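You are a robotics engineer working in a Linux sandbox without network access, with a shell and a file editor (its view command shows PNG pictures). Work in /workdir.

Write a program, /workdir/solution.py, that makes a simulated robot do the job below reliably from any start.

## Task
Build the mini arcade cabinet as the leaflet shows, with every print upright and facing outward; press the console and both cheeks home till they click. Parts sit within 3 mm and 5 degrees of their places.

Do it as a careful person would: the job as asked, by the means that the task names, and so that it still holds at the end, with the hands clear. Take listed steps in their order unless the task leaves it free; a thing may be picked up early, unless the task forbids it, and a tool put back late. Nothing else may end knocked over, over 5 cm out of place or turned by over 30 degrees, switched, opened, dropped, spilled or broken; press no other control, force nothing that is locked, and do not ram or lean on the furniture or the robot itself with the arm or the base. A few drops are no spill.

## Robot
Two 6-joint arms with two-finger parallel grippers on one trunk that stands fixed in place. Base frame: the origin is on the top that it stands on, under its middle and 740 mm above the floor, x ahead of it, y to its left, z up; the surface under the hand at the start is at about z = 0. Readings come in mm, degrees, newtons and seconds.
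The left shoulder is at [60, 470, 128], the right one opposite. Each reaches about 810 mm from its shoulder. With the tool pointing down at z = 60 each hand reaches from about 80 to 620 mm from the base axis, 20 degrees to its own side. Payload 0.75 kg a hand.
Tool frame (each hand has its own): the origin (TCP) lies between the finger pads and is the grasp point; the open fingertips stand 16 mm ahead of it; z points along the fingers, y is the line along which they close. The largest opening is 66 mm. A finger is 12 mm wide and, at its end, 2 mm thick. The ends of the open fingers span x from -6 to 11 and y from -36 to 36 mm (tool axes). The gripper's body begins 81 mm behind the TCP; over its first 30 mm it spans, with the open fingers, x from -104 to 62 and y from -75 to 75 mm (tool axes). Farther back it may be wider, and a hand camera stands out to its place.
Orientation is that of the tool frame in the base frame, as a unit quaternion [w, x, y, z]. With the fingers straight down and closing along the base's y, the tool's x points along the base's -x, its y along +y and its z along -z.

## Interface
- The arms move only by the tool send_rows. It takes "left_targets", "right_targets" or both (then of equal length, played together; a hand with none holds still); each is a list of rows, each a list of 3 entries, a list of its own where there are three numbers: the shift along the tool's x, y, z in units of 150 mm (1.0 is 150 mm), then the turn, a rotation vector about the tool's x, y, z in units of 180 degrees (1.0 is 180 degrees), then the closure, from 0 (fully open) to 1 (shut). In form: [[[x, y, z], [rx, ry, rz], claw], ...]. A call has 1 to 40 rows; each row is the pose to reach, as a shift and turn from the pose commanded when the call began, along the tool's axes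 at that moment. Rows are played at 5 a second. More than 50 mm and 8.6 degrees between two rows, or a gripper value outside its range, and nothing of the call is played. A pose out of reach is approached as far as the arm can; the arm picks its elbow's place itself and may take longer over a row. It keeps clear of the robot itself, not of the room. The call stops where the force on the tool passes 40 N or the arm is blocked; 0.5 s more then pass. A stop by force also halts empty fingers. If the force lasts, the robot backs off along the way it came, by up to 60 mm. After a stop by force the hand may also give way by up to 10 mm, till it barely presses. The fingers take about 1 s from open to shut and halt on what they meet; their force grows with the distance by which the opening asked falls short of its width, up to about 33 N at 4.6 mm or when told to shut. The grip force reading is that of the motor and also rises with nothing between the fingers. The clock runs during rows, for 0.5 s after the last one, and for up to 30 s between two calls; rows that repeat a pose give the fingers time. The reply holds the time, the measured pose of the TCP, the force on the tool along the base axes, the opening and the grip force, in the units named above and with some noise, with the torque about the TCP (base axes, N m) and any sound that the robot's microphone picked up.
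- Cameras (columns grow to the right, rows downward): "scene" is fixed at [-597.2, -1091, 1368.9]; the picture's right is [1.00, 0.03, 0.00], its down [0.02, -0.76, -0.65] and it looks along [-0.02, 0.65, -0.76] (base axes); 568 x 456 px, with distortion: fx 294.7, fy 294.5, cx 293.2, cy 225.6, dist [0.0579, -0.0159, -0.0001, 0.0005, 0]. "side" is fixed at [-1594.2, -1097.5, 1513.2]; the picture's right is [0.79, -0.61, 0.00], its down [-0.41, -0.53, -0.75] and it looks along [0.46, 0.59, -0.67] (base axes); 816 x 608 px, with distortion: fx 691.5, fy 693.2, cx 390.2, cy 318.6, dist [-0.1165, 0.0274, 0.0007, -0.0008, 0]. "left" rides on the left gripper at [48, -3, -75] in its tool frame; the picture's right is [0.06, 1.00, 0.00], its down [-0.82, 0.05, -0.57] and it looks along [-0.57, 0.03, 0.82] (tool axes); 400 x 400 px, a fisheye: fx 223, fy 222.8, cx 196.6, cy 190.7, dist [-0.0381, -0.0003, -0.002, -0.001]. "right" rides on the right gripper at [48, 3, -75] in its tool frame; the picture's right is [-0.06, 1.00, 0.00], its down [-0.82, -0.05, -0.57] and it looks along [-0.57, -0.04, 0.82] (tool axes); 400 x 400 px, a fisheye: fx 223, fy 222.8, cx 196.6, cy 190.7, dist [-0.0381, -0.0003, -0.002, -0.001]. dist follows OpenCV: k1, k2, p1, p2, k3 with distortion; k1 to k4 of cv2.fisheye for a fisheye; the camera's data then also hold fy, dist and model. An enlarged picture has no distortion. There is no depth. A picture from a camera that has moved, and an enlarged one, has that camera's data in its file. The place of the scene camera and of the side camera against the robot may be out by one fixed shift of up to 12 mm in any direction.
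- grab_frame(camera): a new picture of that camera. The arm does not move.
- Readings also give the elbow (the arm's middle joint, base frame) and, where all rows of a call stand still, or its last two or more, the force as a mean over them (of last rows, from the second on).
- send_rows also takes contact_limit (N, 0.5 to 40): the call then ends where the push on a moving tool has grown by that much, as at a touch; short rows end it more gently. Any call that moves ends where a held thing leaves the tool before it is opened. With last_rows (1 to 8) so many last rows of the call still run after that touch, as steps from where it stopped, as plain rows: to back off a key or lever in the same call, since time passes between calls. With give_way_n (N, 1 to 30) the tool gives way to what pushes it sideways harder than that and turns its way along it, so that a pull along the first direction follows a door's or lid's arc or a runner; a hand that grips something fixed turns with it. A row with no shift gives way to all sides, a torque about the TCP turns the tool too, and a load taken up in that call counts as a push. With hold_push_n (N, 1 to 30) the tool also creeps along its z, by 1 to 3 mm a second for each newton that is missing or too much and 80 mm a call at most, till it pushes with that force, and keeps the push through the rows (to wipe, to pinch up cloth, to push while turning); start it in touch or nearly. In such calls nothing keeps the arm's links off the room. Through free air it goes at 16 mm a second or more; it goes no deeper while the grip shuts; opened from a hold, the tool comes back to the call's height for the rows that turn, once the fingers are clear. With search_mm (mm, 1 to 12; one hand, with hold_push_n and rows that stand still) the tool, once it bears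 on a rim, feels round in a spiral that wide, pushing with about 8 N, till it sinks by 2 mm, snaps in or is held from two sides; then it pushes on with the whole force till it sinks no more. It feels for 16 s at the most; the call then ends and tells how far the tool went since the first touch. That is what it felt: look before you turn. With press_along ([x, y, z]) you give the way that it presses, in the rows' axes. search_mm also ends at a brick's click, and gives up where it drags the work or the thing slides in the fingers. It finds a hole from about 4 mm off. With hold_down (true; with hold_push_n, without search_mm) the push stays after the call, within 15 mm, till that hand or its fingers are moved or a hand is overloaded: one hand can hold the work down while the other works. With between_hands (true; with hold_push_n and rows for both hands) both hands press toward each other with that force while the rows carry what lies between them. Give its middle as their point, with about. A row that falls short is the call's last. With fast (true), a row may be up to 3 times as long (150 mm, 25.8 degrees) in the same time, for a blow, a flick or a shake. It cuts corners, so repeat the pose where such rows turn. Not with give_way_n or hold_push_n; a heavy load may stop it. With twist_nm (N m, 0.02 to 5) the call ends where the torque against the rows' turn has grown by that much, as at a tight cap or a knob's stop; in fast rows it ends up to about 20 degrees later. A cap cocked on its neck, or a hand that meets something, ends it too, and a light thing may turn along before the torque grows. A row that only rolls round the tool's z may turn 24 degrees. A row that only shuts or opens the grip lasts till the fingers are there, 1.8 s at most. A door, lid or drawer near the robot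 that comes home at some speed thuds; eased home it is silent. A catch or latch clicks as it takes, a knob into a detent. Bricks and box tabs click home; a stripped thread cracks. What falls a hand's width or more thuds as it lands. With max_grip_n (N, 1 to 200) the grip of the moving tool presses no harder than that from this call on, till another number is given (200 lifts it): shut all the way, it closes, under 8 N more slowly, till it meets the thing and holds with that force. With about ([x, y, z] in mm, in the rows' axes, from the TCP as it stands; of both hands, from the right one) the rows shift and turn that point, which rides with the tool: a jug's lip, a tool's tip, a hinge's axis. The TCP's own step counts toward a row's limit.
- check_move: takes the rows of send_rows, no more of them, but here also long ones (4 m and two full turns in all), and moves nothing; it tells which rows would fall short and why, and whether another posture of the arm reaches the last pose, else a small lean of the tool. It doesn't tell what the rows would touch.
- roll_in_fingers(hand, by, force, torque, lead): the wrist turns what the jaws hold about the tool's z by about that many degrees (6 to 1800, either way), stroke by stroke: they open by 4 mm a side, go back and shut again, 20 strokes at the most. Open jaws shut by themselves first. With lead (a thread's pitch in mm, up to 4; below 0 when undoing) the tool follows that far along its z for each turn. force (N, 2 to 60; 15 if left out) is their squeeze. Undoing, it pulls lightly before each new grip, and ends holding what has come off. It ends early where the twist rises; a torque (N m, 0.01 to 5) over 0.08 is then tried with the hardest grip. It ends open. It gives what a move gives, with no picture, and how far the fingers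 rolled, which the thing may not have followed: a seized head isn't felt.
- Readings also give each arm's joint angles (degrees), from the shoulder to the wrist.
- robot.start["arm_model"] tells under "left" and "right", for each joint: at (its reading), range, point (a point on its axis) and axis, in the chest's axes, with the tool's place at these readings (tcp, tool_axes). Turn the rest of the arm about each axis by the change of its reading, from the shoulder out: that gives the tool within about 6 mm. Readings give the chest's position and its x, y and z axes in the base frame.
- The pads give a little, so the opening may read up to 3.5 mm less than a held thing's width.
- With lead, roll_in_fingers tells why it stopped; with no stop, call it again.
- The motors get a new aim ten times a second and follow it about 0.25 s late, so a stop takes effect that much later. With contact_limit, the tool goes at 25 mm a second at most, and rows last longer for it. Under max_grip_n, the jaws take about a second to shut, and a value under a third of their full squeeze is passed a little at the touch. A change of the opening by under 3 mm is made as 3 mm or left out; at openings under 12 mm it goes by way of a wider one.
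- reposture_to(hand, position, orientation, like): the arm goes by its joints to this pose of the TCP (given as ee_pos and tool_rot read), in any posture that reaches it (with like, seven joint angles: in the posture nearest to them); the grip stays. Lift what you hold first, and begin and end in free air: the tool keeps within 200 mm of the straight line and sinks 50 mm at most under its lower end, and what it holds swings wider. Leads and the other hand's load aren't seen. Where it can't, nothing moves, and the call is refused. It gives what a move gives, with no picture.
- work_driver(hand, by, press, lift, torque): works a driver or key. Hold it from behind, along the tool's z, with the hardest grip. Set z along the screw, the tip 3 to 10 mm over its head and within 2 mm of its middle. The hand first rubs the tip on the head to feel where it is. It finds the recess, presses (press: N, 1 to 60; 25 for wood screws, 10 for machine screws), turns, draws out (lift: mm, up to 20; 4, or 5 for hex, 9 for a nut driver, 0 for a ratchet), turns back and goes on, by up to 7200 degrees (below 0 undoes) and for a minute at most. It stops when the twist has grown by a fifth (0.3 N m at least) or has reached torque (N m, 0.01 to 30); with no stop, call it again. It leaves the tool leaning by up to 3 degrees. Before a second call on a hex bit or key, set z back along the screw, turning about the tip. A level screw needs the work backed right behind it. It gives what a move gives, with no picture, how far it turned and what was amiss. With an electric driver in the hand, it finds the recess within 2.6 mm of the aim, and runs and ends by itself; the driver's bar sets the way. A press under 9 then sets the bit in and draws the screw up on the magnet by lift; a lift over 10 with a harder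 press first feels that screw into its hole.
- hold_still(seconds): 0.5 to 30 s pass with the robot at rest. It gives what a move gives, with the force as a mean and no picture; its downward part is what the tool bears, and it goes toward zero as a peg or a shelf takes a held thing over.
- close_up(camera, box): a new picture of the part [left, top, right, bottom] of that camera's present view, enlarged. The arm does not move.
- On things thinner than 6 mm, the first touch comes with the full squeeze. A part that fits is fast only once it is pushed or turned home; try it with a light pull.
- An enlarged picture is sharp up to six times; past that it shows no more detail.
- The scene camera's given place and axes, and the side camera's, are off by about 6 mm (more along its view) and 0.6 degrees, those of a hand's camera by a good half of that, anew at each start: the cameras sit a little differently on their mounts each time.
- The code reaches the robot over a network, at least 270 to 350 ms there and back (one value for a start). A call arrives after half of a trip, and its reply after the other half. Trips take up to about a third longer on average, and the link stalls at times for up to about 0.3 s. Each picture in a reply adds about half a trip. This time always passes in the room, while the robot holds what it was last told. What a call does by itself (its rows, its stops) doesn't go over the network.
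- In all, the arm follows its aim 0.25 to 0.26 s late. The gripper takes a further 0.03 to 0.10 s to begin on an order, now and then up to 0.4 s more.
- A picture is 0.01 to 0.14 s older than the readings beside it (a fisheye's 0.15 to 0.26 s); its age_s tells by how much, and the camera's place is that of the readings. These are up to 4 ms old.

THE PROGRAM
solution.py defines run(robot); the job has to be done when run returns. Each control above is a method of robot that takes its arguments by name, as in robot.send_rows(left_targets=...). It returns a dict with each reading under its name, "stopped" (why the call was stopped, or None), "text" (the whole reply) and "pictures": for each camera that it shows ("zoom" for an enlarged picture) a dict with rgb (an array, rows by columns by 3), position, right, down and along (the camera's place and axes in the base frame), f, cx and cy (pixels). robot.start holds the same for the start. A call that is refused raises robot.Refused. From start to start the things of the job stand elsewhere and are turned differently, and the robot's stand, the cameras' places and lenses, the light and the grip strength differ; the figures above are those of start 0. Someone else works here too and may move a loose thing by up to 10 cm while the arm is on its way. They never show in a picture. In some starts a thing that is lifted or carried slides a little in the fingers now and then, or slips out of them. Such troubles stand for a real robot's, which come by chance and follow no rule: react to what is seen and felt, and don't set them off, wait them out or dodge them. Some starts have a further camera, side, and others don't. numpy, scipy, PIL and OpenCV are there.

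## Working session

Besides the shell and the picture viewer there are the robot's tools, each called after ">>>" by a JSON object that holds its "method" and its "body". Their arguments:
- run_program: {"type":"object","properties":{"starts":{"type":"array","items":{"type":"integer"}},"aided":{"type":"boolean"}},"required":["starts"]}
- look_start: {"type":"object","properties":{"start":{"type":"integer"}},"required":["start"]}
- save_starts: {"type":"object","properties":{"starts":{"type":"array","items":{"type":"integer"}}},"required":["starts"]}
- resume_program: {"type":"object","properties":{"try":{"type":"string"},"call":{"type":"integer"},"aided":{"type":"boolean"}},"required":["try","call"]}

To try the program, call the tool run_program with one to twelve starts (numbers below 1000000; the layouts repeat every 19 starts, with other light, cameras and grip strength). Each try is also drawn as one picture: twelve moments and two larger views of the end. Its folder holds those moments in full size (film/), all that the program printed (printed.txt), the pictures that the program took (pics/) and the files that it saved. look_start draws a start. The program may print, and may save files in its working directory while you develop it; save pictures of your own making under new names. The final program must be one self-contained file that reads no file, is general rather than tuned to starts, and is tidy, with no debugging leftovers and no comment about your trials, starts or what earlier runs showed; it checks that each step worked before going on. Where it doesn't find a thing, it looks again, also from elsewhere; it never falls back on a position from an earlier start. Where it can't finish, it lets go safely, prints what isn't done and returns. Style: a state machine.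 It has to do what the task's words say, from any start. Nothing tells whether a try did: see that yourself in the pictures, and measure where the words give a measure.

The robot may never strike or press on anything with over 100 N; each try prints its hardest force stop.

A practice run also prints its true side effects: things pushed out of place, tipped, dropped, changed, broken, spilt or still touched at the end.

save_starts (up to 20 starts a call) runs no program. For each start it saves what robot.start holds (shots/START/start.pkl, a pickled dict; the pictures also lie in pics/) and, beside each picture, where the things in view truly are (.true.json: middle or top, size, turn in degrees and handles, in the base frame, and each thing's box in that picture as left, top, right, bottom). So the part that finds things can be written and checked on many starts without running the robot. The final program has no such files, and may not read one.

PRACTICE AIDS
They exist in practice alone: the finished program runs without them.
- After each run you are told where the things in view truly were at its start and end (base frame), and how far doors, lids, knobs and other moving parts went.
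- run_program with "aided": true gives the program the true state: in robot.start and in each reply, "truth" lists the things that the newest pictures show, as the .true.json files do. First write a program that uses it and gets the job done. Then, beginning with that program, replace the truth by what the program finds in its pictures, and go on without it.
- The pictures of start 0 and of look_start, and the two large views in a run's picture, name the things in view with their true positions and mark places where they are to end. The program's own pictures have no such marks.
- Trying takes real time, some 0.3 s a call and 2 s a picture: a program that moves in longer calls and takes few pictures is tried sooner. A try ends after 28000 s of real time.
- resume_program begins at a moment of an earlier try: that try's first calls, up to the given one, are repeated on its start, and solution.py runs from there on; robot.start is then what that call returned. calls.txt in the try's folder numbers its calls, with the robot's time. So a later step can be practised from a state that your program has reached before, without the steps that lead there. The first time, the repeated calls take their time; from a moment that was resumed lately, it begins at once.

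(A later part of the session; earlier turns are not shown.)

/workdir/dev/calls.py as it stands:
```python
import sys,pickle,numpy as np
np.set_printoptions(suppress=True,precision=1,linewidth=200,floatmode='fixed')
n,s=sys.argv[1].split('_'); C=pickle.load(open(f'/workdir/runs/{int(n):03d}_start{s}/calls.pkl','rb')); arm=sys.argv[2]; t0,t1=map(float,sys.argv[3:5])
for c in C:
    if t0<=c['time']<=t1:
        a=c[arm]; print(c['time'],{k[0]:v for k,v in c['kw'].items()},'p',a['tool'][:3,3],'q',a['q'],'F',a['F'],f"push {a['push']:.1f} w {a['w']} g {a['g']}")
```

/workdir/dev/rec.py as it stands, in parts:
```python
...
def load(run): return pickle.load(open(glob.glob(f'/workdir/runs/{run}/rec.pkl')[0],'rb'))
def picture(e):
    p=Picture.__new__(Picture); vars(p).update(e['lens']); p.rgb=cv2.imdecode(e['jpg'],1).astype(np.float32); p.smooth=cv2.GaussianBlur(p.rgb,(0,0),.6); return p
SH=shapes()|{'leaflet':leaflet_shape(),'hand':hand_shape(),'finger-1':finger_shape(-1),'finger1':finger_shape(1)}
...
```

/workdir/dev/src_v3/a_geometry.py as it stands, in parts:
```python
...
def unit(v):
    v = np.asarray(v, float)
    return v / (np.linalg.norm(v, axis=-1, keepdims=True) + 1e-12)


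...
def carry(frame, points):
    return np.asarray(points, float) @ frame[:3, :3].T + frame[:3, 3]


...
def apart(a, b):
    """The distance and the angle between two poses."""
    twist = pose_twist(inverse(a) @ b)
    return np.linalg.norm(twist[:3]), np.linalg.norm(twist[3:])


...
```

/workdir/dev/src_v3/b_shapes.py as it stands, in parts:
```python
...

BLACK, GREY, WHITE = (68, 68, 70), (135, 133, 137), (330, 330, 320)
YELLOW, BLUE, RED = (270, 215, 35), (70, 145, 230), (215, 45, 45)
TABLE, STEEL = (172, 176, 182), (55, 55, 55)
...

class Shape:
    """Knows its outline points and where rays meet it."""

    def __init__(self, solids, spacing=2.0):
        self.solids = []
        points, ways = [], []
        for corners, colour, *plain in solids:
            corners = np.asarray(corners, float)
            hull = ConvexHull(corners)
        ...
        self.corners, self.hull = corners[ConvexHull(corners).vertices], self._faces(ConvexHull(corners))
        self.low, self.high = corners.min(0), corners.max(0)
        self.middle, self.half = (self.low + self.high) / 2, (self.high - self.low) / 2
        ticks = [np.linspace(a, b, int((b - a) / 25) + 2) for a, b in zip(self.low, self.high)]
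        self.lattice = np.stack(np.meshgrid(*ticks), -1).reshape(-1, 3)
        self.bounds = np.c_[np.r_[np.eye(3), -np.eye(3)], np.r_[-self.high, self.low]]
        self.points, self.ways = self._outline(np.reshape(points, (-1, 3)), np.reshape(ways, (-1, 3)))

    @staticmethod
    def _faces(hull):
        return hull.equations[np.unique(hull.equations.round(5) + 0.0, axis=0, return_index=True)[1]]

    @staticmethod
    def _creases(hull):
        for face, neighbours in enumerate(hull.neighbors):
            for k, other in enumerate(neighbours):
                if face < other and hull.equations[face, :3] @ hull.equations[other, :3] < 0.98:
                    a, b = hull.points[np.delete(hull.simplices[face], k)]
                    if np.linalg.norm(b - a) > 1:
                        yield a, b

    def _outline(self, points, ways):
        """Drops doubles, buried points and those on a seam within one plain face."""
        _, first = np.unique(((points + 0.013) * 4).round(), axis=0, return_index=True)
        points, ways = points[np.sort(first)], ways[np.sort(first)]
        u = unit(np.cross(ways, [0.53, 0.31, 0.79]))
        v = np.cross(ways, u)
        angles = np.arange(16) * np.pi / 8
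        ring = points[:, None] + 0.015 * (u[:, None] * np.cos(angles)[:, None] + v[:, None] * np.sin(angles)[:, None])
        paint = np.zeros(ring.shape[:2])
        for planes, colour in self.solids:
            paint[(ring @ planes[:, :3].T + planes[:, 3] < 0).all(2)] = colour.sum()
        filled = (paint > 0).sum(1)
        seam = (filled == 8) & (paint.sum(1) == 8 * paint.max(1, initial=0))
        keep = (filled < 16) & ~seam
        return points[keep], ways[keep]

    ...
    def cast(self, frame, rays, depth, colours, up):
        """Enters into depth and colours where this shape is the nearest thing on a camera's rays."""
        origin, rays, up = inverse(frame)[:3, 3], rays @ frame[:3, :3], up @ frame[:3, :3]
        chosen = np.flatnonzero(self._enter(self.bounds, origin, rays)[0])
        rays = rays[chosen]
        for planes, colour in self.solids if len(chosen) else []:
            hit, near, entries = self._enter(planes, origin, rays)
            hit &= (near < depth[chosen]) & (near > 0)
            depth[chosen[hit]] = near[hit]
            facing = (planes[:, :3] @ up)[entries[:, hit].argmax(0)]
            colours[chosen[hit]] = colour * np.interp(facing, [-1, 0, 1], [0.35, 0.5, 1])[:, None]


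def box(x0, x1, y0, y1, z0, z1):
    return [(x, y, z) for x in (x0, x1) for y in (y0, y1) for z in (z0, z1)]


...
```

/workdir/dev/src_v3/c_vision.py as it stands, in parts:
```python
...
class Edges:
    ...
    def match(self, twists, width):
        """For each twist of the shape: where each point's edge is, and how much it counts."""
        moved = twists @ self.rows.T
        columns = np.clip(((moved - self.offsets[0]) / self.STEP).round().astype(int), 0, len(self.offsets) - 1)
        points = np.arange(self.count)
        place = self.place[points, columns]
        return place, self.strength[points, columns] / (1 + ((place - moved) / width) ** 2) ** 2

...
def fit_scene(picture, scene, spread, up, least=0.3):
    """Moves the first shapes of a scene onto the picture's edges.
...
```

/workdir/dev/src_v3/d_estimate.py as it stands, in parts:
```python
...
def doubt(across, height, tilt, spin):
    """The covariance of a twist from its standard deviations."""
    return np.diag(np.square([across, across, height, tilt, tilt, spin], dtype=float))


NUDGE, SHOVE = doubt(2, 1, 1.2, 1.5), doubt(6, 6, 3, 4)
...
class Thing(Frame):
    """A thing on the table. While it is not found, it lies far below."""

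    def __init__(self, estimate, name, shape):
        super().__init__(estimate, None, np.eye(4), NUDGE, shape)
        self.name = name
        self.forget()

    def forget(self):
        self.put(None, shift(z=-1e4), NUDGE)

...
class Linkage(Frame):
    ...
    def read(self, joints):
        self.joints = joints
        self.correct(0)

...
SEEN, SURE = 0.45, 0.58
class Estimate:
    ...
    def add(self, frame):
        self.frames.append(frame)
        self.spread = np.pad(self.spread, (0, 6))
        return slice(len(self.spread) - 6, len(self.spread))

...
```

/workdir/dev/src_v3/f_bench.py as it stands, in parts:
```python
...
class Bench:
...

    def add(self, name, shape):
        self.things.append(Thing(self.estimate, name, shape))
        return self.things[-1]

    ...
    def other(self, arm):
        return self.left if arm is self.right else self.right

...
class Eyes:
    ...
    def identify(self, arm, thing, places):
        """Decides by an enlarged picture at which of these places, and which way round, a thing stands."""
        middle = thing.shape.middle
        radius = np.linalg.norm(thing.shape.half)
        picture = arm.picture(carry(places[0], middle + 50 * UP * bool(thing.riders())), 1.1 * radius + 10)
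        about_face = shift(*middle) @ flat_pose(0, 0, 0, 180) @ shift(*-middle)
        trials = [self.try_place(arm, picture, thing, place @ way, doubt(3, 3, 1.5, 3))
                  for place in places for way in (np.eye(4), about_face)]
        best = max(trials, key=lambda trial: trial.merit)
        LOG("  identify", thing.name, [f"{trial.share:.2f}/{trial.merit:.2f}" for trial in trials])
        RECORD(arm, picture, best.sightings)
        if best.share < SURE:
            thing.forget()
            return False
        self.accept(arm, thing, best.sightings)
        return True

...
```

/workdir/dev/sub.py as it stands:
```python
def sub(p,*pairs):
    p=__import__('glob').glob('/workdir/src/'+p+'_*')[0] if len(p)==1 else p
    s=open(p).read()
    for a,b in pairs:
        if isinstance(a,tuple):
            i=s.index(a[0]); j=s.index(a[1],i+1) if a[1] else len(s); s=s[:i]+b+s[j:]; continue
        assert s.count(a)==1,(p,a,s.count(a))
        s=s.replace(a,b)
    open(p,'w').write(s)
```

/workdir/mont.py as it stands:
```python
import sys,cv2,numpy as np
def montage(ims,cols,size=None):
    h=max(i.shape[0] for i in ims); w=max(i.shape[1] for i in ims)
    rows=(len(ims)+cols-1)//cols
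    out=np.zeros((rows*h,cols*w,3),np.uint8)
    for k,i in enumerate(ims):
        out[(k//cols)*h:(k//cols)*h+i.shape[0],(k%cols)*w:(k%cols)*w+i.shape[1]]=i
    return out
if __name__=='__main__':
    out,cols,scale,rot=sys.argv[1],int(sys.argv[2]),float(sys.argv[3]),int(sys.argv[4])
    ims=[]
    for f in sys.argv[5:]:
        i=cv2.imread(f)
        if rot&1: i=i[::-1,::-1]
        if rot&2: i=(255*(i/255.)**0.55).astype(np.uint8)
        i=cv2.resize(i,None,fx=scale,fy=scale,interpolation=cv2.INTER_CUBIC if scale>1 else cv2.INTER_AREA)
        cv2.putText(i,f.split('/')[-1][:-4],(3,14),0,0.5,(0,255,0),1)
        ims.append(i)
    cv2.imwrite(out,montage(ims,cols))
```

```bash
cd /workdir && cat dev/slips.py; python dev/slips.py 15 | tail -30; python dev/slips.py 16 | tail -30; python dev/calls.py 16_47 left 424 446
```

```text
import re,sys,glob,numpy as np
for f in sorted(sum([glob.glob(f'/workdir/runs/{int(a):03d}_start*/log.txt') for a in sys.argv[1:]],[])):
    last={}; st=None
    for l in open(f):
        if l.startswith('STATE'): st=l.split()[1]; k=int(l.split()[2])
        if l.startswith('  off') and st in('align','enter'): last[k]=[float(x) for x in re.findall(r'-?\d+\.\d',l)][6:12]
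    print(f.split('/')[3][-11:].ljust(12),' | '.join(f'{v[0]:.0f},{v[1]:.0f},{v[2]:.0f} r{max(abs(v[3]),abs(v[4])):.0f}'.ljust(13) for k,v in last.items()))
015_start20  -2,0,-2 r1    | 0,0,0 r0      | 1,1,2 r0      | 1,2,2 r1      | -1,0,3 r0     | 1,0,2 r1      | -1,-0,0 r0   
015_start21  -0,-0,-1 r1   | -0,0,-0 r0    | -0,-0,-3 r0   | 1,1,2 r1      | 1,0,0 r0      | 0,-0,0 r1     | -0,-0,-1 r1  
015_start22  1,-0,0 r1     | -1,0,-0 r0    | 0,0,-6 r0     | 1,1,2 r0      | 0,1,-1 r0     | -6,-0,-10 r4  | -1,0,-0 r0   
015_start23  -0,-0,-1 r1   | -0,-0,0 r1    | 1,2,1 r1      | 0,-1,1 r0     | 2,1,2 r1      | 2,-0,3 r1     | 1,-0,0 r0    
015_start24  1,0,-0 r1     | 0,-0,1 r0     | 1,1,2 r0      | 0,0,6 r0      | 1,1,3 r1      | 2,-0,3 r1     | -0,0,-1 r0   
015_start25  -1,0,-0 r0    | -0,0,1 r0     | 1,2,2 r0      | 0,-2,5 r0     | -2,0,-2 r1    | 0,-0,2 r0     | -1,0,-0 r0   
015_start27  0,0,-0 r1     | -0,-0,2 r0    | 1,-0,2 r0     | 1,-2,6 r0     | 0,0,3 r1      | 2,-0,2 r1     | -0,-0,-0 r0  
015_start29  1,0,0 r0      | 0,0,1 r1      | 0,0,2 r0      | 1,1,2 r0      | -0,0,-0 r0    | 1,-0,1 r1     | 0,-0,-1 r0   
015_start30  1,-0,-0 r1    | 1,0,1 r0      | 1,1,0 r1      | 2,0,2 r1      | -4,0,-7 r2    | -6,1,-0 r4    | 0,-0,-3 r0   
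015_start33  1,0,1 r0      | -0,0,2 r0     | 1,2,2 r1      | 1,-1,2 r0     | 0,0,1 r0      | 1,-0,1 r1     | -0,0,-0 r0   
015_start34  -0,-1,0 r1    | 0,0,-0 r0     | 1,2,1 r1      | 1,-1,0 r0     | -0,0,1 r0     | 2,-0,2 r1     | -4,-0,-5 r2  
015_start35  1,-0,-1 r0    | -1,0,0 r0     | 1,0,1 r1      | 3,1,3 r2      | -1,0,-0 r0    | -0,0,-0 r0    | -1,0,-0 r0   
016_start37  0,-0,0 r0     | -0,0,1 r0     | 1,-0,1 r1     | 1,-0,3 r1     | -1,1,-0 r0    | 1,0,2 r1      | -0,-0,0 r1   
016_start38  -0,1,1 r1     | -0,-0,-0 r0   | 1,-0,1 r1     | 2,-0,2 r1     | 0,0,0 r0      | 1,-0,2 r1     | -1,0,-1 r0   
016_start39  -0,0,-5 r0    | -0,0,-2 r0    | 0,1,-3 r0     | 1,1,2 r0      | -0,0,-1 r0    | 5,-0,-3 r3    | -0,0,-1 r1   
016_start40  1,-0,-1 r1    | -1,-1,0 r1    | 0,0,2 r0      | 1,2,2 r1      | 3,1,1 r1      | 1,-0,1 r1     | 1,-0,-4 r0   
016_start41  -0,0,0 r1     | -0,0,2 r1     | 1,1,2 r0      | 0,-1,1 r0     | -0,0,1 r0     | 1,-0,2 r1     | -0,-0,-0 r0  
016_start42  0,-0,-1 r1    | 1,-0,-0 r1    | 1,1,2 r1      | 0,-2,3 r0     | -0,0,1 r0     | -0,0,1 r0     | -2,-0,-11 r0 
016_start43  1,-0,-2 r0    | -1,-0,0 r0    | 0,2,3 r1      | 1,1,3 r1      | -1,1,-4 r0    | 1,-0,-1 r0    | -1,0,-0 r0   
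016_start44  -1,0,-6 r0    | -0,-0,-2 r1   | 1,1,2 r1      | 1,-0,2 r0     | -0,-0,2 r0    | 1,-0,1 r0     | 2,-0,-3 r4   
016_start45  0,-0,-0 r1    | 0,0,1 r1      | 0,0,2 r0      | -0,-4,6 r1    | 0,1,1 r0      | 1,0,0 r0      | -0,-0,0 r0   
016_start46  -0,-0,0 r0    | -1,-0,1 r1    | 1,-1,2 r1     | -1,-2,6 r1    | -0,0,4 r0     | 1,-1,2 r0     | -1,0,-0 r0   
016_start47  0,0,0 r0      | 0,-0,-1 r0    | 1,-0,2 r1     | 3,-2,-20 r1  
016_start48  -1,-0,-1 r1   | 0,0,1 r1      | 0,0,1 r0      | 1,-2,0 r0     | 1,0,3 r0      | 0,-0,1 r0     | -0,-0,-0 r0  
424.8 {'l': 1} p [241.7 146.3 126.8] q [-61.9  16.7  92.1   3.1  71.3 -62.0] F [ 0.5 -0.3  3.2] push 2.6 w 24.1 g 0.0
426.4 {'l': 2} p [241.7 146.9 125.6] q [-61.9  16.8  92.3   3.3  71.1 -62.1] F [-0.4  0.3  4.8] push 4.7 w 9.0 g 31.7
428.9 {'l': 8} p [240.8 147.2 157.0] q [-62.0  15.4  87.9   3.1  77.5 -62.0] F [ 0.5 -0.9 -5.8] push -5.4 w 9.3 g 31.8
434.8 {'r': 22} p [241.1 146.5 158.9] q [-62.0  15.3  87.5   3.1  77.7 -62.0] F [-0.2 -0.6 -4.8] push -4.3 w 9.3 g 32.1
442.3 {'l': 27} p [222.5 -45.5 165.9] q [-73.6  54.1  25.6   3.1 100.7 -86.9] F [ 0.6 -4.0  3.8] push 3.2 w 9.3 g 31.6
444.1 {'s': 0.5} p [223.1 -45.2 164.1] q [-73.5  54.0  26.0   3.1 100.4 -87.0] F [-3.5  8.6 -1.4] push -0.5 w 9.3 g 31.9
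```

```bash
cd /workdir && python - <<'E'
import re,glob,numpy as np
np.set_printoptions(precision=2,suppress=True,linewidth=150)
d={}
for f in glob.glob('runs/01[56]_*/log.txt'):
    for l in open(f):
        if l.startswith('placed'):
            d.setdefault(re.match(r'placed ([a-z ]+) ',l)[1],[]).append([float(x) for x in re.findall(r'-?\d+\.\d',l)])
for k,v in d.items():
    v=np.array(v); print(k,len(v),'\n  med',np.median(v,0),'\n  sd ',v.std(0),'\n  max',abs(v).max(0),'min share',v[:,-1].min())
E
grep -h "pic.*yellow.*black" runs/016_start48/log.txt | head -30
```

```text
battery 24 
  med [ 0.1   0.    0.    0.1   0.1   0.    0.1   0.25  0.3  79.7 ] 
  sd  [ 0.25  0.16  0.19  0.11  0.19  0.08  0.16  0.15  0.07 10.74] 
  max [ 0.6  0.5  0.4  0.3  0.4  0.2  0.4  0.5  0.4 96.2] min share 62.6
console 24 
  med [ 0.7  -0.3   0.3   0.75  0.1   0.1   0.1   0.8   0.2  90.15] 
  sd  [0.36 0.16 0.35 0.23 0.11 0.08 0.14 0.26 0.1  2.39] 
  max [ 1.4  0.8  0.6  1.3  0.2  0.3  0.4  1.4  0.6 94.5] min share 86.7
yellow cheek 27 
  med [ 1.   0.   0.1  0.7  0.1  0.  -0.2  0.8  0.3 89.5] 
  sd  [0.34 0.23 0.75 0.35 0.13 0.12 0.17 0.65 0.1  3.4 ] 
  max [ 1.4  0.8  2.2  1.2  0.4  0.2  0.6  2.6  0.6 97.1] min share 82.5
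black cheek 23 
  med [ 1.   0.2 -0.3  1.1  0.2 -0.2 -0.1  1.3  0.4 89.3] 
  sd  [0.62 0.22 0.7  0.16 0.22 0.13 0.21 0.19 0.19 3.02] 
  max [ 2.7  0.7  1.2  1.4  0.7  0.5  0.6  1.6  0.9 93.1] min share 82.3
service panel 23 
  med [ 0.9 -0.5 -0.1  0.  -0.2  0.   0.1  0.7  0.3 94.3] 
  sd  [0.34 0.24 0.27 0.37 0.14 0.1  0.24 0.32 0.17 2.81] 
  max [ 1.7  0.9  0.9  1.   0.6  0.3  0.6  1.3  0.7 98.1] min share 86.9
screen panel 23 
  med [ 0.4 -0.3  0.9 -0.8  0.3  0.1  0.   1.1  0.4 82.3] 
  sd  [0.42 0.18 0.2  0.11 0.07 0.04 0.16 0.13 0.05 4.27] 
  max [ 0.9  0.7  1.2  1.1  0.4  0.2  0.4  1.4  0.5 94.3] min share 79.5
roof 23 
  med [ 0.5  0.2 -0.3  0.1 -0.5  0.   0.   0.4  0.6 83.4] 
  sd  [0.36 0.27 0.37 0.13 0.16 0.05 0.22 0.24 0.14 3.7 ] 
  max [ 1.6  0.7  1.2  0.4  0.9  0.1  0.5  1.   0.9 89.4] min share 76.4
  pic 1 l yellow:0.89(118.9,178.5) black:0.91(130.1,178.4) service:0.59(55.0,178.4) screen:0.94(142.2,178.4) rack:0.38(8.4,178.7)
  pic 68 r yellow:0.90(1.6,0.3) black:0.81(1.2,0.2)
  pic 69 l yellow:0.83(0.9,0.2) black:0.90(0.7,0.3)
  pic 70 r yellow:0.75(0.5,0.3) black:0.78(0.8,0.2) service:0.88(1.6,0.3)
  pic 71 r yellow:0.94(0.7,0.2) black:0.94(0.6,0.1) service:0.87(0.4,0.4)
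  pic 72 l yellow:0.91(0.7,0.2) black:0.93(0.6,0.0) service:0.84(0.7,0.2)
  pic 73 r yellow:0.93(0.4,0.3) black:0.92(0.4,0.0) service:0.90(0.5,0.3)
  pic 74 r yellow:0.92(0.4,0.2) black:0.88(0.7,0.4) service:0.96(1.7,0.5)
  pic 78 r yellow:0.93(0.9,0.2) black:0.85(0.9,0.2)
  pic 79 l yellow:0.80(0.6,0.2) black:0.88(0.2,0.1)
  pic 80 r yellow:0.82(0.9,0.4) black:0.77(0.5,0.0) screen:0.77(0.9,0.4)
  pic 81 r yellow:0.96(0.4,0.2) black:0.84(0.5,0.2) screen:0.73(0.6,0.4)
  pic 82 l yellow:0.72(0.2,0.1) black:0.92(0.3,0.1) screen:0.51(3.6,2.1)
  pic 83 r yellow:0.95(0.2,0.3) black:0.83(0.7,0.2) screen:0.67(0.2,0.2)
  pic 84 r yellow:0.97(0.6,0.1) black:0.80(0.5,0.2) screen:0.81(2.1,0.6)
  pic 93 l yellow:0.96(1.1,0.3) black:0.86(0.7,0.1)
  pic 94 r yellow:0.00(0.0,0.0) black:0.00(0.0,0.0)
  pic 95 l yellow:0.95(0.7,0.1) black:0.88(0.4,0.2) roof:0.88(1.0,1.4)
  pic 96 l yellow:0.59(0.1,0.2) black:0.85(0.3,0.0) roof:0.84(0.9,0.9)
  pic 97 r yellow:0.00(0.1,0.0) black:0.00(0.0,0.0) roof:0.91(0.4,0.4)
  pic 98 l yellow:0.97(0.2,0.2) black:0.95(0.1,0.2) roof:0.83(1.2,0.4)
  pic 99 l yellow:0.94(1.0,0.3) black:0.95(0.6,0.3) roof:0.88(0.2,0.9)
```

```bash
cd /workdir && cat dev/rec.py dev/vis.py; grep -h "identify tray" runs/01[56]_*/log.txt | cut -c1-120 | head -40
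```

```text
exec(open('/workdir/dev/vis.py').read())
import glob,functools
@functools.cache
def load(run): return pickle.load(open(glob.glob(f'/workdir/runs/{run}/rec.pkl')[0],'rb'))
def picture(e):
    p=Picture.__new__(Picture); vars(p).update(e['lens']); p.rgb=cv2.imdecode(e['jpg'],1).astype(np.float32); p.smooth=cv2.GaussianBlur(p.rgb,(0,0),.6); return p
SH=shapes()|{'leaflet':leaflet_shape(),'hand':hand_shape(),'finger-1':finger_shape(-1),'finger1':finger_shape(1)}
if __name__=='__main__':
    # rec.py cols size(px; negative: no overlay) 13_4 15 83:86 13_9 ...
    cols=int(sys.argv[1]); size=float(sys.argv[2]); ims=[]
    for a in sys.argv[3:]:
        if '_' in a: n,s=a.split('_'); R=load(f'{int(n):03d}_start{s}'); continue
        for k in (range(int(a.split(':')[0]),min(len(R),int(a.split(':')[1]))) if ':' in a else [int(a)]):
            e=R[k]; p=picture(e)
            ims.append(draw(p,[(SH[n_],f) for n_,f in e['scene']],e['n']*(size>0),e['up'],abs(size)/p.size[0],f"s{s} {k} "+' '.join(f'{x:.2f}' for x in e['shares'])))
    cv2.imwrite('/workdir/v/a.png',montage(ims,cols))
import sys,pickle,time
sys.path.insert(0,'/workdir')
from mont import montage
import os
for f in sorted(x[:-3] for x in os.listdir('/workdir/src') if x.endswith('.py')): exec(compile(open(f'/workdir/src/{f}.py').read(),f,'exec'))
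np.set_printoptions(suppress=True,precision=2,linewidth=170)
def draw(pic,scene,n,up,sc=1.5,label=''):
    im=(255*(pic.rgb[...,::-1]/255)**0.6).astype(np.uint8); im=cv2.resize(im,None,fx=sc,fy=sc,interpolation=cv2.INTER_CUBIC if sc>1 else cv2.INTER_AREA)
    for k in range(n):
        e=Edges(pic,scene,k,up)
        if e.count<1: continue
        e.search(4); pl,w=e.match(np.zeros((1,6)),2)
        for p,a in zip(e.pixels,w[0]/e.weight):
            q=((p+.5)*sc-.5).round().astype(int); im[q[1]:q[1]+1+(sc>1.2),q[0]:q[0]+1+(sc>1.2)]=(0,255,0) if a>.3 else (0,0,255)
    im=im[::-1,::-1].copy(); cv2.putText(im,label,(3,14),0,0.45,(255,0,255),1)
    return im
def cam_spread(frames,st=5,sr=2.5,own=(.5,.3)):
    H=np.vstack([adjoint(inverse(F)) for F in frames])
    return H@np.diag([st**2]*3+[sr**2]*3)@H.T+np.diag(([own[0]**2]*3+[own[1]**2]*3)*len(frames))
import inspect
from scipy.spatial import cKDTree
def refine(maker,args,views,fixed=(),rounds=3,sig=1.0,soft={}):
    """views: list of [pic, scene(with the shape first), up]"""
    P={k:v.default for k,v in inspect.signature(maker).parameters.items() if v.default is not inspect._empty}
    P0=dict(P); names=[k for k in P if k not in fixed]
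    for it in range(rounds):
        sh=maker(*args,**P); D=[]
        for n in names:
            s2=maker(*args,**{**P,n:P[n]+0.002}); _,j=cKDTree(np.c_[s2.points,abs(s2.ways)*5]).query(np.c_[sh.points,abs(sh.ways)*5])
            d=s2.points[j]-sh.points; d-=sh.ways*(d*sh.ways).sum(1,keepdims=True); d/=0.002; d[np.linalg.norm(d,axis=1)>8]=0; D.append(d)
        D=np.array(D); pw=np.array([1/soft.get(n,sig)**2 for n in names]); A=np.diag(pw); b=pw*np.array([P0[n]-P[n] for n in names]); rs=[]; shs=[]
        for v in views:
            pic,scene,up=v; scene[0]=(sh,scene[0][1])
            fr,info,s=fit_scene(pic,scene,np.diag([1.,1,1,.5,.5,.5])**2,up); scene[0]=(sh,fr[0])
            if not s[0] or s[0]<.45: continue
            e=Edges(pic,scene,0,up,1500); e.search(4); pl,w=e.match(np.zeros((1,6)),1.5); pl,w=np.where(w[0]>0,pl[0],0),w[0]/(0.3**2+(0.13*e.scale)**2)/10
            Jp=np.einsum('nk,pnk->np',e.rows[:,:3],D[:,e.chosen]); Jx=e.rows
            Hx=np.linalg.inv(Jx.T*w@Jx+np.eye(6)*.01); B=Jp.T*w@Jx
            A+=Jp.T*w@Jp-B@Hx@B.T; b+=Jp.T*w@pl-B@Hx@(Jx.T*w@pl); rs.append(np.sqrt((w*pl**2).sum()/w.sum())); shs.append(s[0])
        d=np.linalg.solve(A,b)
        for n,x in zip(names,d): P[n]+=float(x)*1.2
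        print(it,len(rs),'rms',np.mean(rs).round(3),'share',np.mean(shs).round(3))
    sd=np.sqrt(np.diag(np.linalg.inv(A)))
    print(', '.join(f'{n}={P[n]:.2f}({s:.2f})' for n,s in zip(names,sd)))
    return P
def shapes(): return dict(plinth=plinth_shape(),battery=battery_shape(),console=console_shape(),yellow=cheek_shape(-1),black=cheek_shape(1),service=service_shape(),screen=screen_shape(),roof=roof_shape(),tray=tray_shape(),rack=rack_shape())
FULL={'cabinet plinth':'plinth','battery pack':'battery','control console':'console','yellow side cheek':'yellow','black side cheek':'black','service panel':'service','screen panel':'screen','marquee roof':'roof','cabinet parts tray':'tray','panel rack':'rack'}
def true_world(truth,S):
    return {FULL[t['name']]:flat_pose(*t['centre'][:2],t['foot_top_z'][0],t['yaw'])@shift(*-S[FULL[t['name']]].middle[:2]) for t in truth if t['name'] in FULL}
def start_truth(s):
    import json,glob
    return [t for f in glob.glob(f'/workdir/shots/{s}/pics/*.true.json') for t in json.load(open(f))['things']]
  identify tray ['0.82/0.75', '0.68/0.61', '0.68/0.61', '0.82/0.75', '0.68/0.61', '0.81/0.74']
  identify tray ['0.79/0.70', '0.76/0.66', '0.76/0.67', '0.79/0.70']
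  identify tray ['0.52/0.46', '0.50/0.44', '0.55/0.50', '0.59/0.54']
  identify tray ['0.78/0.71', '0.84/0.77', '0.84/0.77', '0.77/0.70']
  identify tray ['0.67/0.60', '0.53/0.45', '0.51/0.43', '0.63/0.56']
  identify tray ['0.96/0.89', '0.78/0.72', '0.80/0.73', '0.96/0.89', '0.80/0.73', '0.96/0.89']
  identify tray ['0.58/0.57', '0.58/0.57', '0.60/0.58', '0.55/0.53']
  identify tray ['0.70/0.63', '0.62/0.55', '0.57/0.50', '0.70/0.63', '0.58/0.51', '0.57/0.51', '0.57/0.51', '0.58/0.52']
  identify tray ['0.94/0.86', '0.86/0.78', '0.86/0.79', '0.94/0.86']
  identify tray ['0.78/0.72', '0.68/0.63', '0.69/0.63', '0.77/0.71']
  identify tray ['0.58/0.50', '0.59/0.50', '0.57/0.48', '0.62/0.53', '0.57/0.48', '0.62/0.53']
  identify tray ['0.78/0.70', '0.72/0.62', '0.71/0.61', '0.78/0.70']
  identify tray ['0.82/0.74', '0.73/0.64', '0.72/0.64', '0.76/0.67']
  identify tray ['0.59/0.53', '0.52/0.45', '0.53/0.46', '0.63/0.57']
  identify tray ['0.80/0.71', '0.72/0.64', '0.72/0.64', '0.80/0.71', '0.72/0.63', '0.80/0.71']
  identify tray ['0.90/0.80', '0.80/0.70']
  identify tray ['0.51/0.45', '0.45/0.39', '0.48/0.42', '0.45/0.39', '0.40/0.34', '0.50/0.44']
  identify tray ['0.30/0.25', '0.28/0.23']
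  identify tray ['0.13/0.08', '0.13/0.08']
  identify tray ['0.28/0.23', '0.28/0.23', '0.27/0.22', '0.27/0.22']
  identify tray ['0.21/0.15', '0.20/0.15', '0.20/0.15', '0.20/0.15', '0.20/0.14', '0.20/0.15', '0.21/0.13', '0.21/0.13',
  identify tray ['0.51/0.43', '0.09/-0.11', '0.50/0.30', '0.49/0.29', '0.47/0.23', '0.49/0.28', '0.34/0.02', '0.33/0.02'
  identify tray ['0.18/-0.03', '0.15/-0.06', '0.26/0.02', '0.20/-0.03']
  identify tray ['0.48/0.43', '0.41/0.35', '0.39/0.34', '0.47/0.42']
  identify tray ['0.30/0.25', '0.45/0.39', '0.32/0.26', '0.32/0.26']
  identify tray ['0.27/0.21', '0.26/0.21', '0.28/0.22', '0.29/0.23']
  identify tray ['0.25/0.19', '0.19/0.13', '0.19/0.14', '0.18/0.14', '0.24/0.19', '0.19/0.14', '0.19/0.14', '0.24/0.19']
  identify tray ['0.50/0.43', '0.51/0.44', '0.61/0.53', '0.57/0.49']
  identify tray ['0.62/0.56', '0.70/0.63', '0.83/0.76', '0.74/0.67', '0.74/0.68', '0.83/0.77', '0.83/0.76', '0.88/0.81']
  identify tray ['0.66/0.57', '0.57/0.49', '0.59/0.52', '0.59/0.51', '0.59/0.51', '0.66/0.57']
  identify tray ['0.75/0.68', '0.57/0.50', '0.46/0.39', '0.75/0.68', '0.53/0.46', '0.73/0.66']
  identify tray ['0.58/0.55', '0.64/0.60', '0.64/0.60', '0.58/0.55', '0.57/0.54', '0.65/0.61']
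  identify tray ['0.82/0.80', '0.81/0.79', '0.74/0.72', '0.82/0.80']
  identify tray ['0.83/0.76', '0.80/0.73', '0.81/0.73', '0.85/0.78']
  identify tray ['0.65/0.57', '0.44/0.36', '0.42/0.34', '0.58/0.50']
```

```bash
cd /workdir && cp src/b_shapes.py /tmp/b_old.py && python - <<'E'
exec(open('/workdir/dev/sub.py').read())
sub('b',(('class Shape:','    @staticmethod\n    def _faces'),'''Solid = namedtuple("Solid", "corners colour outlined", defaults=[True])


class Shape:
    """Knows its outline points and where rays meet it."""

    def __init__(self, solids, spacing=2.0):
        self.solids, self.cells = solids, []
        points, ways = [], []
        for solid in solids:
            hull = ConvexHull(solid.corners)
            self.cells.append((self._faces(hull), np.array(solid.colour, float)))
            for a, b in self._creases(hull) if solid.outlined else []:
                count = max(1, int(np.linalg.norm(b - a) / spacing))
                points += [a + (b - a) * (k + 0.5) / count for k in range(count)]
                ways += [unit(b - a)] * count
        hull = ConvexHull(np.vstack([solid.corners for solid in solids]))
        self.corners, self.hull = hull.points[hull.vertices], self._faces(hull)
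        low, high = hull.min_bound, hull.max_bound
        self.middle, self.half = (low + high) / 2, (high - low) / 2
        ticks = [np.linspace(a, b, int((b - a) / 25) + 2) for a, b in zip(low, high)]
        self.lattice = np.stack(np.meshgrid(*ticks), -1).reshape(-1, 3)
        self.bounds = np.c_[np.r_[np.eye(3), -np.eye(3)], np.r_[-high, low]]
        self.points, self.ways = self._outline(np.reshape(points, (-1, 3)), np.reshape(ways, (-1, 3)))

    def joined(self, other, place):
        """This shape with another one fixed to it."""
        return Shape(self.solids + [solid._replace(corners=carry(place, solid.corners)) for solid in other.solids])

'''),
('''        for planes, colour in self.solids:
            paint''','''        for planes, colour in self.cells:
            paint'''),
('in self.solids if len(chosen)','in self.cells if len(chosen)'),
(('def box(',None),'''def box(xs, ys, zs, colour, outlined=True):
    """A block. Each extent is a pair of bounds, or a half width."""
    xs, ys, zs = ((-extent, extent) if np.isscalar(extent) else extent for extent in (xs, ys, zs))
    return Solid([(x, y, z) for x in xs for y in ys for z in zs], colour, outlined)


def circle(centre, radius, count):
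    angles = np.arange(count) * 2 * np.pi / count
    return centre + radius * np.c_[np.sin(angles), np.cos(angles)]


def well(centre, half, wall, zs, colour, lead=0.0, outlined=True):
    """Four walls round an opening whose mouth is widened by a lead-in."""
    foot, top = zs
    section = [(0, foot), (0, top - 2 * lead), (lead, top), (wall, top), (wall, foot)]
    signs = np.array([(-1, -1), (1, -1), (1, 1), (-1, 1), (-1, -1)])
    return [Solid([(*(centre + sign * np.add(half, out)), z) for sign in signs[k:k + 2] for out, z in section],
                  colour, outlined) for k in range(4)]


def plinth_shape():
    base, deck = 9.62, 19.7
    solids = [box(65.55, 61.6, (0, base), BLACK), box(38.5, 55.8, (base, deck), BLACK),
              box(18, (3.5, 10), (deck, deck + INK), OCHRE, outlined=False),
              *well((0, 24), (26.54, 8.54), 2.27, (deck, 26.95), BLACK, lead=0.9)]
    for side in (-1, 1):
        peg = [(x, y, z) for radius, z in ((3.8, deck), (3.8, 26.4), (2.85, 30))
               for x, y in circle((24 * side, -20), radius, 12)]
        solids += [Solid(peg, BLACK), *well((45 * side, 0), (3.42, 36.43), 2.93, (base, 20.05), BLACK, lead=1.18)]
    return Shape(solids)


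def battery_shape():
    return Shape([box(26, 8.05, (0, 34), BLUE)], 1.2)


def console_shape():
    def knob(centre, profile, count=8):
        """Rings of (radius, height) on the sloping top."""
        return [(x, y, 46.5 + y / 4 + height) for radius, height in profile for x, y in circle(centre, radius, count)]

    section = [(-22, 0), (22, 0), (22, 52), (-22, 41)]
    halves = [Solid([(x, y, z) for x in (0, end) for y, z in section], colour)
              for end, colour in ((-41, YELLOW), (41, BLACK))]
    badge = Solid(knob((-21, 0), [(8.9, -1), (8.9, INK)], 6), BLACK)
    label = box((-32, -8), (-22 - INK, -21), (21.3, 30.6), WHITE)
    stick = knob((-21, -3), [(2, -0.3), (4.8, 10.6), (4.8, 14.6), (2, 17.2)])
    buttons = [knob((x, y), [(3.4, 0), (2, 2)]) for x in (10, 20.5, 31) for y in (-6, 6)]
    return Shape([*halves, badge, label] + [Solid(one, RED, outlined=False) for one in (stick, *buttons)], 1.5)


def cheek_shape(side):
    """The left (-1) cheek is yellow, the right (1) one black. The frame lies under the middle of the tab."""
    colour, badge = (BLACK, YELLOW) if side > 0 else (YELLOW, BLACK)

    def slab(outline, outward=(-3, 3), colour=colour):
        return Solid([(side * x, y, z) for x in outward for y, z in outline], colour)

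    solids = [slab([(-36, 0), (36, 0), (36, 10.3), (-36, 10.3)]),
              slab([(-50, 10.3), (46, 10.3), (46, 68), (-8, 68), (-50, 56)]),
              slab([(-8, 68), (46, 68), (46, 126), (2, 126)]),
              slab([(2, 126), (46, 126), (46, 150), (-6, 150), (-6, 136)])]
    for groove, foot in ((9, 61), (40, 10.3)):
        rail = [(2.35, foot), (5.35, foot), (5.35, 146), (2.35, 146)]
        mouth = [(2.35, 146), (5.35, 146), (5.4, 150), (3.9, 150)]
        solids += [slab([(groove + way * y, z) for y, z in piece], (-7, -3))
                   for way in (-1, 1) for piece in (rail, mouth)]
    return Shape([*solids, slab(circle((20.2, 71.7), 24.8, 6), (2, 3 + INK), badge)])


def service_shape():
    back = (1, 2 + INK)
    vents = [box(24.35, back, (z, z + 2.3), BLACK) for z in 78.65 + 5.94 * np.arange(7)]
    return Shape([box(41.5, 2, (0, 138), WHITE), box(22.4, back, (37.2, 58.4), LEMON), *vents])


def screen_shape():
    return Shape([box(41.5, 2, (0, 88), SILVER), box(35, (-2 - INK, -1), (6.1, 63.9), SOOT)], 1.5)


def roof_shape():
    top, skirt = box(51.1, 29.25, (9, 22.85), BLACK), well((0, 0), (49.3, 27.3), 2, (0, 9), BLACK)
    label = box(48.2, (-29.3 - INK, -28.3), (1.6, 20.4), WHITE)
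    words = box(44, (-29.3 - 2 * INK, -28.3), (3, 19), LETTERING, outlined=False)
    return Shape([top, label, words, *skirt], 1.5)


def board():
    """A floor with a rim, whose outer edge is lost in its own shadow."""
    return [box(85, 110.1, (0, 5), GREY, outlined=False), *well((0, 0), (82.6, 107.7), 0.4, (5, 9), GREY),
            *well((0, 0), (82.8, 107.9), 2.2, (5, 9), GREY, outlined=False)]


def tray_shape():
    return Shape(board() + well((0, 4.1), (27, 9.1), 2.1, (5, 11.2), GREY), 4)


def rack_shape():
    solids = board()
    for side in (-1, 1):
        solids += well((42 * side, 45), (3.6, 37.2), 2.35, (5, 15), GREY)
        solids += well((0, 22 * side - 50), (42.1, 2.9), 2.35, (5, 19), GREY)
    return Shape(solids, 4)


def leaflet_shape():
    section = ((-96, 1), (-94, 0), (40, 264), (38, 265))
    return Shape([Solid([(x, y, z) for x in (-210, 210) for y, z in section], PAPER)], 8)


def finger_shape(side):
    """A finger of the shut gripper, in the tool's frame. It leans inward, so that its tip touches first."""
    def rim(x, z, thickness):
        inner = 0.1024 * (16 - z)
        return [(x, side * inner, z), (x, side * (inner + thickness), z)]

    tip = rim(-1.47, 16, 1.4) + rim(8.58, 16, 1.4)
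    waist = rim(-20.11, -34.7, 19) + rim(18.66, -34.7, 18.72)
    root = rim(-29, -50.5, 20) + rim(-26, -60, 19) + rim(25, -42, 20) + rim(28, -50, 20) + rim(23, -59, 19)
    return Shape([Solid(tip + waist, STEEL), Solid(waist + root, STEEL, outlined=False),
                  box((-24, 18), (7 * side, 26 * side), (-81, -58), STEEL, outlined=False)], 1.0)


def hand_shape():
    """The gripper's body with its camera, roughly: it only hides things."""
    return Shape([box(22, 72, (-110, -81), STEEL), box(35, 35, (-230, -100), STEEL),
                  box((-104, -35), 24, (-150, -88), STEEL), box((36, 62), 13, (-105, -88), STEEL)], 50)


'''),
(('BLACK, GREY','Solid = '),'''SOOT, STEEL, BLACK, GREY = (45, 45, 45), (55, 55, 55), (68, 68, 70), (135, 133, 137)
SILVER, TABLE, WHITE, PAPER = (150, 150, 153), (172, 176, 182), (330, 330, 320), (380, 380, 370)
OCHRE, YELLOW, LEMON = (150, 130, 55), (270, 215, 35), (330, 270, 35)
BLUE, RED, LETTERING = (70, 145, 230), (215, 45, 45), (np.nan,) * 3
INK = 0.04

'''))
E
cat > /tmp/t1.py <<'E'
exec(open('/workdir/dev/rec.py').read().split("if __name__")[0])
old={'np':np}; exec(open('/workdir/src/a_geometry.py').read()+open('/tmp/b_old.py').read(),old)
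OS=dict(plinth=old['plinth_shape'](),battery=old['battery_shape'](),console=old['console_shape'](),yellow=old['cheek_shape'](-1),black=old['cheek_shape'](1),service=old['service_shape'](),screen=old['screen_shape'](),roof=old['roof_shape'](),tray=old['tray_shape'](),rack=old['rack_shape']())
for k in OS: print(k,len(OS[k].points),len(SH[k].points),OS[k].middle-SH[k].middle)
import os
for name in ('tray','rack'):
  res=[]
  for run in sorted(os.listdir('/workdir/runs')):
    if not run.startswith(('016','015')): continue
    R=load(run); row=[]
    for k,e in enumerate(R):
        names=[n for n,_ in e['scene'][:e['n']]]
        if name in names and e['shares'][names.index(name)]>.35 and len(row)<4:
            p=picture(e); i=names.index(name); out=[]
            for S in (OS,SH):
                sc=[(S.get(n_,SH[n_]),f) for n_,f in e['scene']]; sc.insert(0,sc.pop(i))
                fr,_,s=fit_scene(p,sc,doubt(2,2,1,1),e['up']); out+=[s[0],apart(fr[0],sc[0][1])[0]]
            row.append(out); res.append(out)
    load.cache_clear()
    print(name,run,' | '.join(f'{a:.2f} {c:.2f} {d:.1f}' for a,b,c,d in row))
  print(np.mean(res,0),np.percentile(res,10,0))
E
export OMP_NUM_THREADS=1 OPENBLAS_NUM_THREADS=1; python /tmp/t1.py
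```

```text
plinth 2372 2372 [0. 0. 0.]
battery 336 336 [0. 0. 0.]
console 652 652 [ 0.    0.   -0.23]
yellow 1528 1528 [0. 0. 0.]
black 1528 1528 [0. 0. 0.]
service 862 862 [0. 0. 0.]
screen 628 628 [0. 0. 0.]
roof 1426 1426 [0. 0. 0.]
tray 928 532 [0. 0. 0.]
rack 1544 1148 [0. 0. 0.]
tray 015_start20 0.78 0.66 0.4 | 0.82 0.97 0.4 | 0.73 0.83 0.6 | 0.82 0.96 0.2
tray 015_start21 0.80 0.75 2.2 | 0.74 0.92 0.7 | 0.80 0.72 0.9 | 0.80 0.94 1.2
tray 015_start22 0.54 0.00 0.0 | 0.73 0.90 0.3 | 0.54 0.66 3.2 | 0.84 0.96 0.3
tray 015_start23 0.81 0.45 0.9 | 0.81 0.95 0.3 | 0.81 0.77 0.5 | 0.80 0.95 0.3
tray 015_start24 0.64 0.55 3.1 | 0.76 0.94 0.1 | 0.68 0.73 3.4 | 0.76 0.96 0.4
tray 015_start25 0.97 0.00 0.0 | 0.79 0.94 0.5 | 0.86 0.82 1.7 | 0.83 0.97 0.5
tray 015_start27 0.63 0.80 3.3 | 0.83 0.95 0.2 | 0.64 0.79 0.3
tray 015_start29 0.71 0.00 0.0 | 0.76 0.96 0.1 | 0.68 0.78 3.6 | 0.74 0.91 0.2
tray 015_start30 0.90 0.00 0.0 | 0.83 0.95 0.2 | 0.89 0.89 2.1 | 0.85 0.97 0.3
tray 015_start33 0.77 0.49 0.6 | 0.76 0.88 0.1 | 0.78 0.95 0.3 | 0.81 0.95 0.1
tray 015_start34 0.64 0.90 6.6 | 0.74 0.93 0.6 | 0.72 0.93 3.3 | 0.77 0.96 0.4
tray 015_start35 0.79 0.00 0.0 | 0.80 0.94 0.5 | 0.79 0.85 0.5 | 0.81 0.95 0.2
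tray 016_start37 0.74 0.46 4.5 | 0.80 0.95 0.1 | 0.88 0.79 0.5 | 0.81 0.86 0.4
tray 016_start38 0.46 0.84 4.2 | 0.78 0.95 0.4 | 0.54 0.87 0.1 | 0.77 0.86 0.2
tray 016_start39 0.81 0.60 0.3 | 0.74 0.92 0.8 | 0.72 0.90 0.5 | 0.81 0.98 0.6
tray 016_start40 0.90 0.80 0.1 | 0.76 0.93 0.2 | 0.78 0.71 1.9 | 0.94 0.89 1.0
tray 016_start41 0.49 0.00 0.0 | 0.19 0.82 5.4 | 0.45 0.43 0.1 | 0.46 0.88 0.4
tray 016_start42 0.68 0.47 2.5 | 0.62 0.72 1.3 | 0.74 0.46 1.4 | 0.88 0.94 0.3
tray 016_start43 0.65 0.34 0.2 | 0.83 0.96 0.3 | 0.67 0.86 2.1 | 0.89 0.94 0.3
tray 016_start44 0.62 0.68 1.1 | 0.74 0.94 0.6 | 0.68 0.85 3.2 | 0.79 0.96 0.5
tray 016_start45 0.53 0.74 1.1 | 0.77 0.87 0.1 | 0.77 0.90 0.1 | 0.72 0.83 0.0
tray 016_start46 0.82 0.72 1.0 | 0.78 0.92 0.4
tray 016_start47 0.85 0.59 0.3 | 0.87 0.93 0.2 | 0.78 0.95 0.7 | 0.81 0.88 0.5
tray 016_start48 0.58 0.77 0.2 | 0.78 0.97 0.1 | 0.59 0.74 3.2 | 0.85 0.92 0.1
[0.74 0.49 0.78 0.96] [0.58 0.11 0.46 0.07]
rack 015_start20 0.64 0.43 1.6 | 0.80 0.89 0.9 | 0.60 0.64 0.5 | 0.53 0.61 0.3
rack 015_start21 0.72 0.62 1.2 | 0.75 0.83 0.8 | 0.50 0.54 0.9 | 0.56 0.59 0.4
rack 015_start22 0.54 0.34 2.1 | 0.78 0.88 0.2 | 0.46 0.58 2.6 | 0.39 0.57 3.3
rack 015_start23 0.60 0.67 2.2 | 0.74 0.85 0.1 | 0.52 0.59 0.6 | 0.59 0.66 1.4
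rack 015_start24 0.76 0.84 0.5 | 0.50 0.55 0.2 | 0.51 0.56 0.6 | 0.85 0.86 0.1
rack 015_start25 0.43 0.35 2.8 | 0.76 0.86 0.1 | 0.49 0.64 2.7 | 0.55 0.56 0.4
rack 015_start27 0.45 0.24 0.0 | 0.85 0.85 0.2 | 0.51 0.55 0.5 | 0.49 0.51 0.6
rack 015_start29 0.50 0.49 1.3 | 0.76 0.85 0.6 | 0.49 0.56 0.2 | 0.83 0.84 0.2
rack 015_start30 0.68 0.35 0.8 | 0.74 0.82 0.5 | 0.58 0.56 3.4 | 0.52 0.54 0.2
rack 015_start33 0.40 0.42 0.4 | 0.77 0.85 0.8 | 0.57 0.62 0.2 | 0.60 0.67 0.4
rack 015_start34 0.71 0.83 0.1 | 0.52 0.60 0.1 | 0.44 0.50 0.1 | 0.83 0.87 0.2
rack 015_start35 0.65 0.28 0.0 | 0.77 0.86 0.7 | 0.51 0.57 0.9 | 0.48 0.53 1.1
rack 016_start37 0.67 0.60 2.6 | 0.73 0.81 0.2 | 0.57 0.62 0.7 | 0.53 0.56 1.3
rack 016_start38 0.52 0.52 0.7 | 0.75 0.82 0.3 | 0.49 0.58 3.3 | 0.49 0.53 0.5
rack 016_start39 0.58 0.38 4.1 | 0.85 0.92 0.5 | 0.44 0.47 1.7 | 0.63 0.80 0.8
rack 016_start40 0.65 0.62 0.6 | 0.83 0.89 0.4 | 0.58 0.59 0.8 | 0.61 0.65 1.1
rack 016_start41 0.50 0.75 0.4 | 0.85 0.90 0.2 | 0.35 0.56 1.8 | 0.44 0.58 0.3
rack 016_start42 0.59 0.75 2.0 | 0.78 0.88 0.3 | 0.60 0.66 1.4 | 0.67 0.75 0.6
rack 016_start43 0.72 0.84 0.2 | 0.58 0.71 0.3 | 0.57 0.59 0.2 | 0.84 0.86 0.4
rack 016_start44 0.74 0.82 0.1 | 0.45 0.52 0.1 | 0.40 0.48 0.2 | 0.83 0.85 0.2
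rack 016_start45 0.78 0.87 0.2 | 0.54 0.65 0.0 | 0.48 0.60 0.3 | 0.83 0.88 0.1
rack 016_start46 0.85 0.87 0.2 | 0.51 0.51 0.5 | 0.50 0.50 0.9 | 0.84 0.86 0.2
rack 016_start47 0.49 0.47 0.4 | 0.91 0.91 0.3 | 0.54 0.57 0.9 | 0.56 0.58 0.8
rack 016_start48 0.37 0.66 0.2 | 0.74 0.86 0.2 | 0.45 0.54 0.1 | 0.43 0.65 3.6
[0.61 0.49 0.66 0.8 ] [0.45 0.04 0.47 0.1 ]
```

```bash
cd /workdir && python - <<'E'
exec(open('/workdir/dev/sub.py').read())
sub('b',(('def board():','def tray_shape'),'''def board():
    return [box(85, 110.1, (0, 5), GREY), *well((0, 0), (82.55, 107.65), 2.45, (5, 9), GREY)]


'''),
('[(2, -0.3), (4.8, 10.6), (4.8, 14.6), (2, 17.2)]','[(2, -0.3), (4.8, 10.6), (4.8, 14.6), (2, 17)]'))

sub('d',('''    def __init__(self, estimate, name, shape):
        super().__init__(estimate, None, np.eye(4), NUDGE, shape)
        self.name = name
''','''    def __init__(self, estimate, name, shape, faint=False):
        super().__init__(estimate, None, np.eye(4), NUDGE, shape)
        self.name, self.faint = name, faint
'''))
sub('f',('''    def add(self, name, shape):
        self.things.append(Thing(self.estimate, name, shape))''','''    def add(self, name, shape, faint=False):
        self.things.append(Thing(self.estimate, name, shape, faint))'''),
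('''        if best.share < SURE:
            thing.forget()''','''        if best.share < (SEEN if thing.faint else SURE):
            thing.forget()'''))
E
grep -n "berth\.\|hosts" src/g_job.py | wc -l; grep -n "\.low\b\|\.high\b" src/*.py
```

```text
35
```

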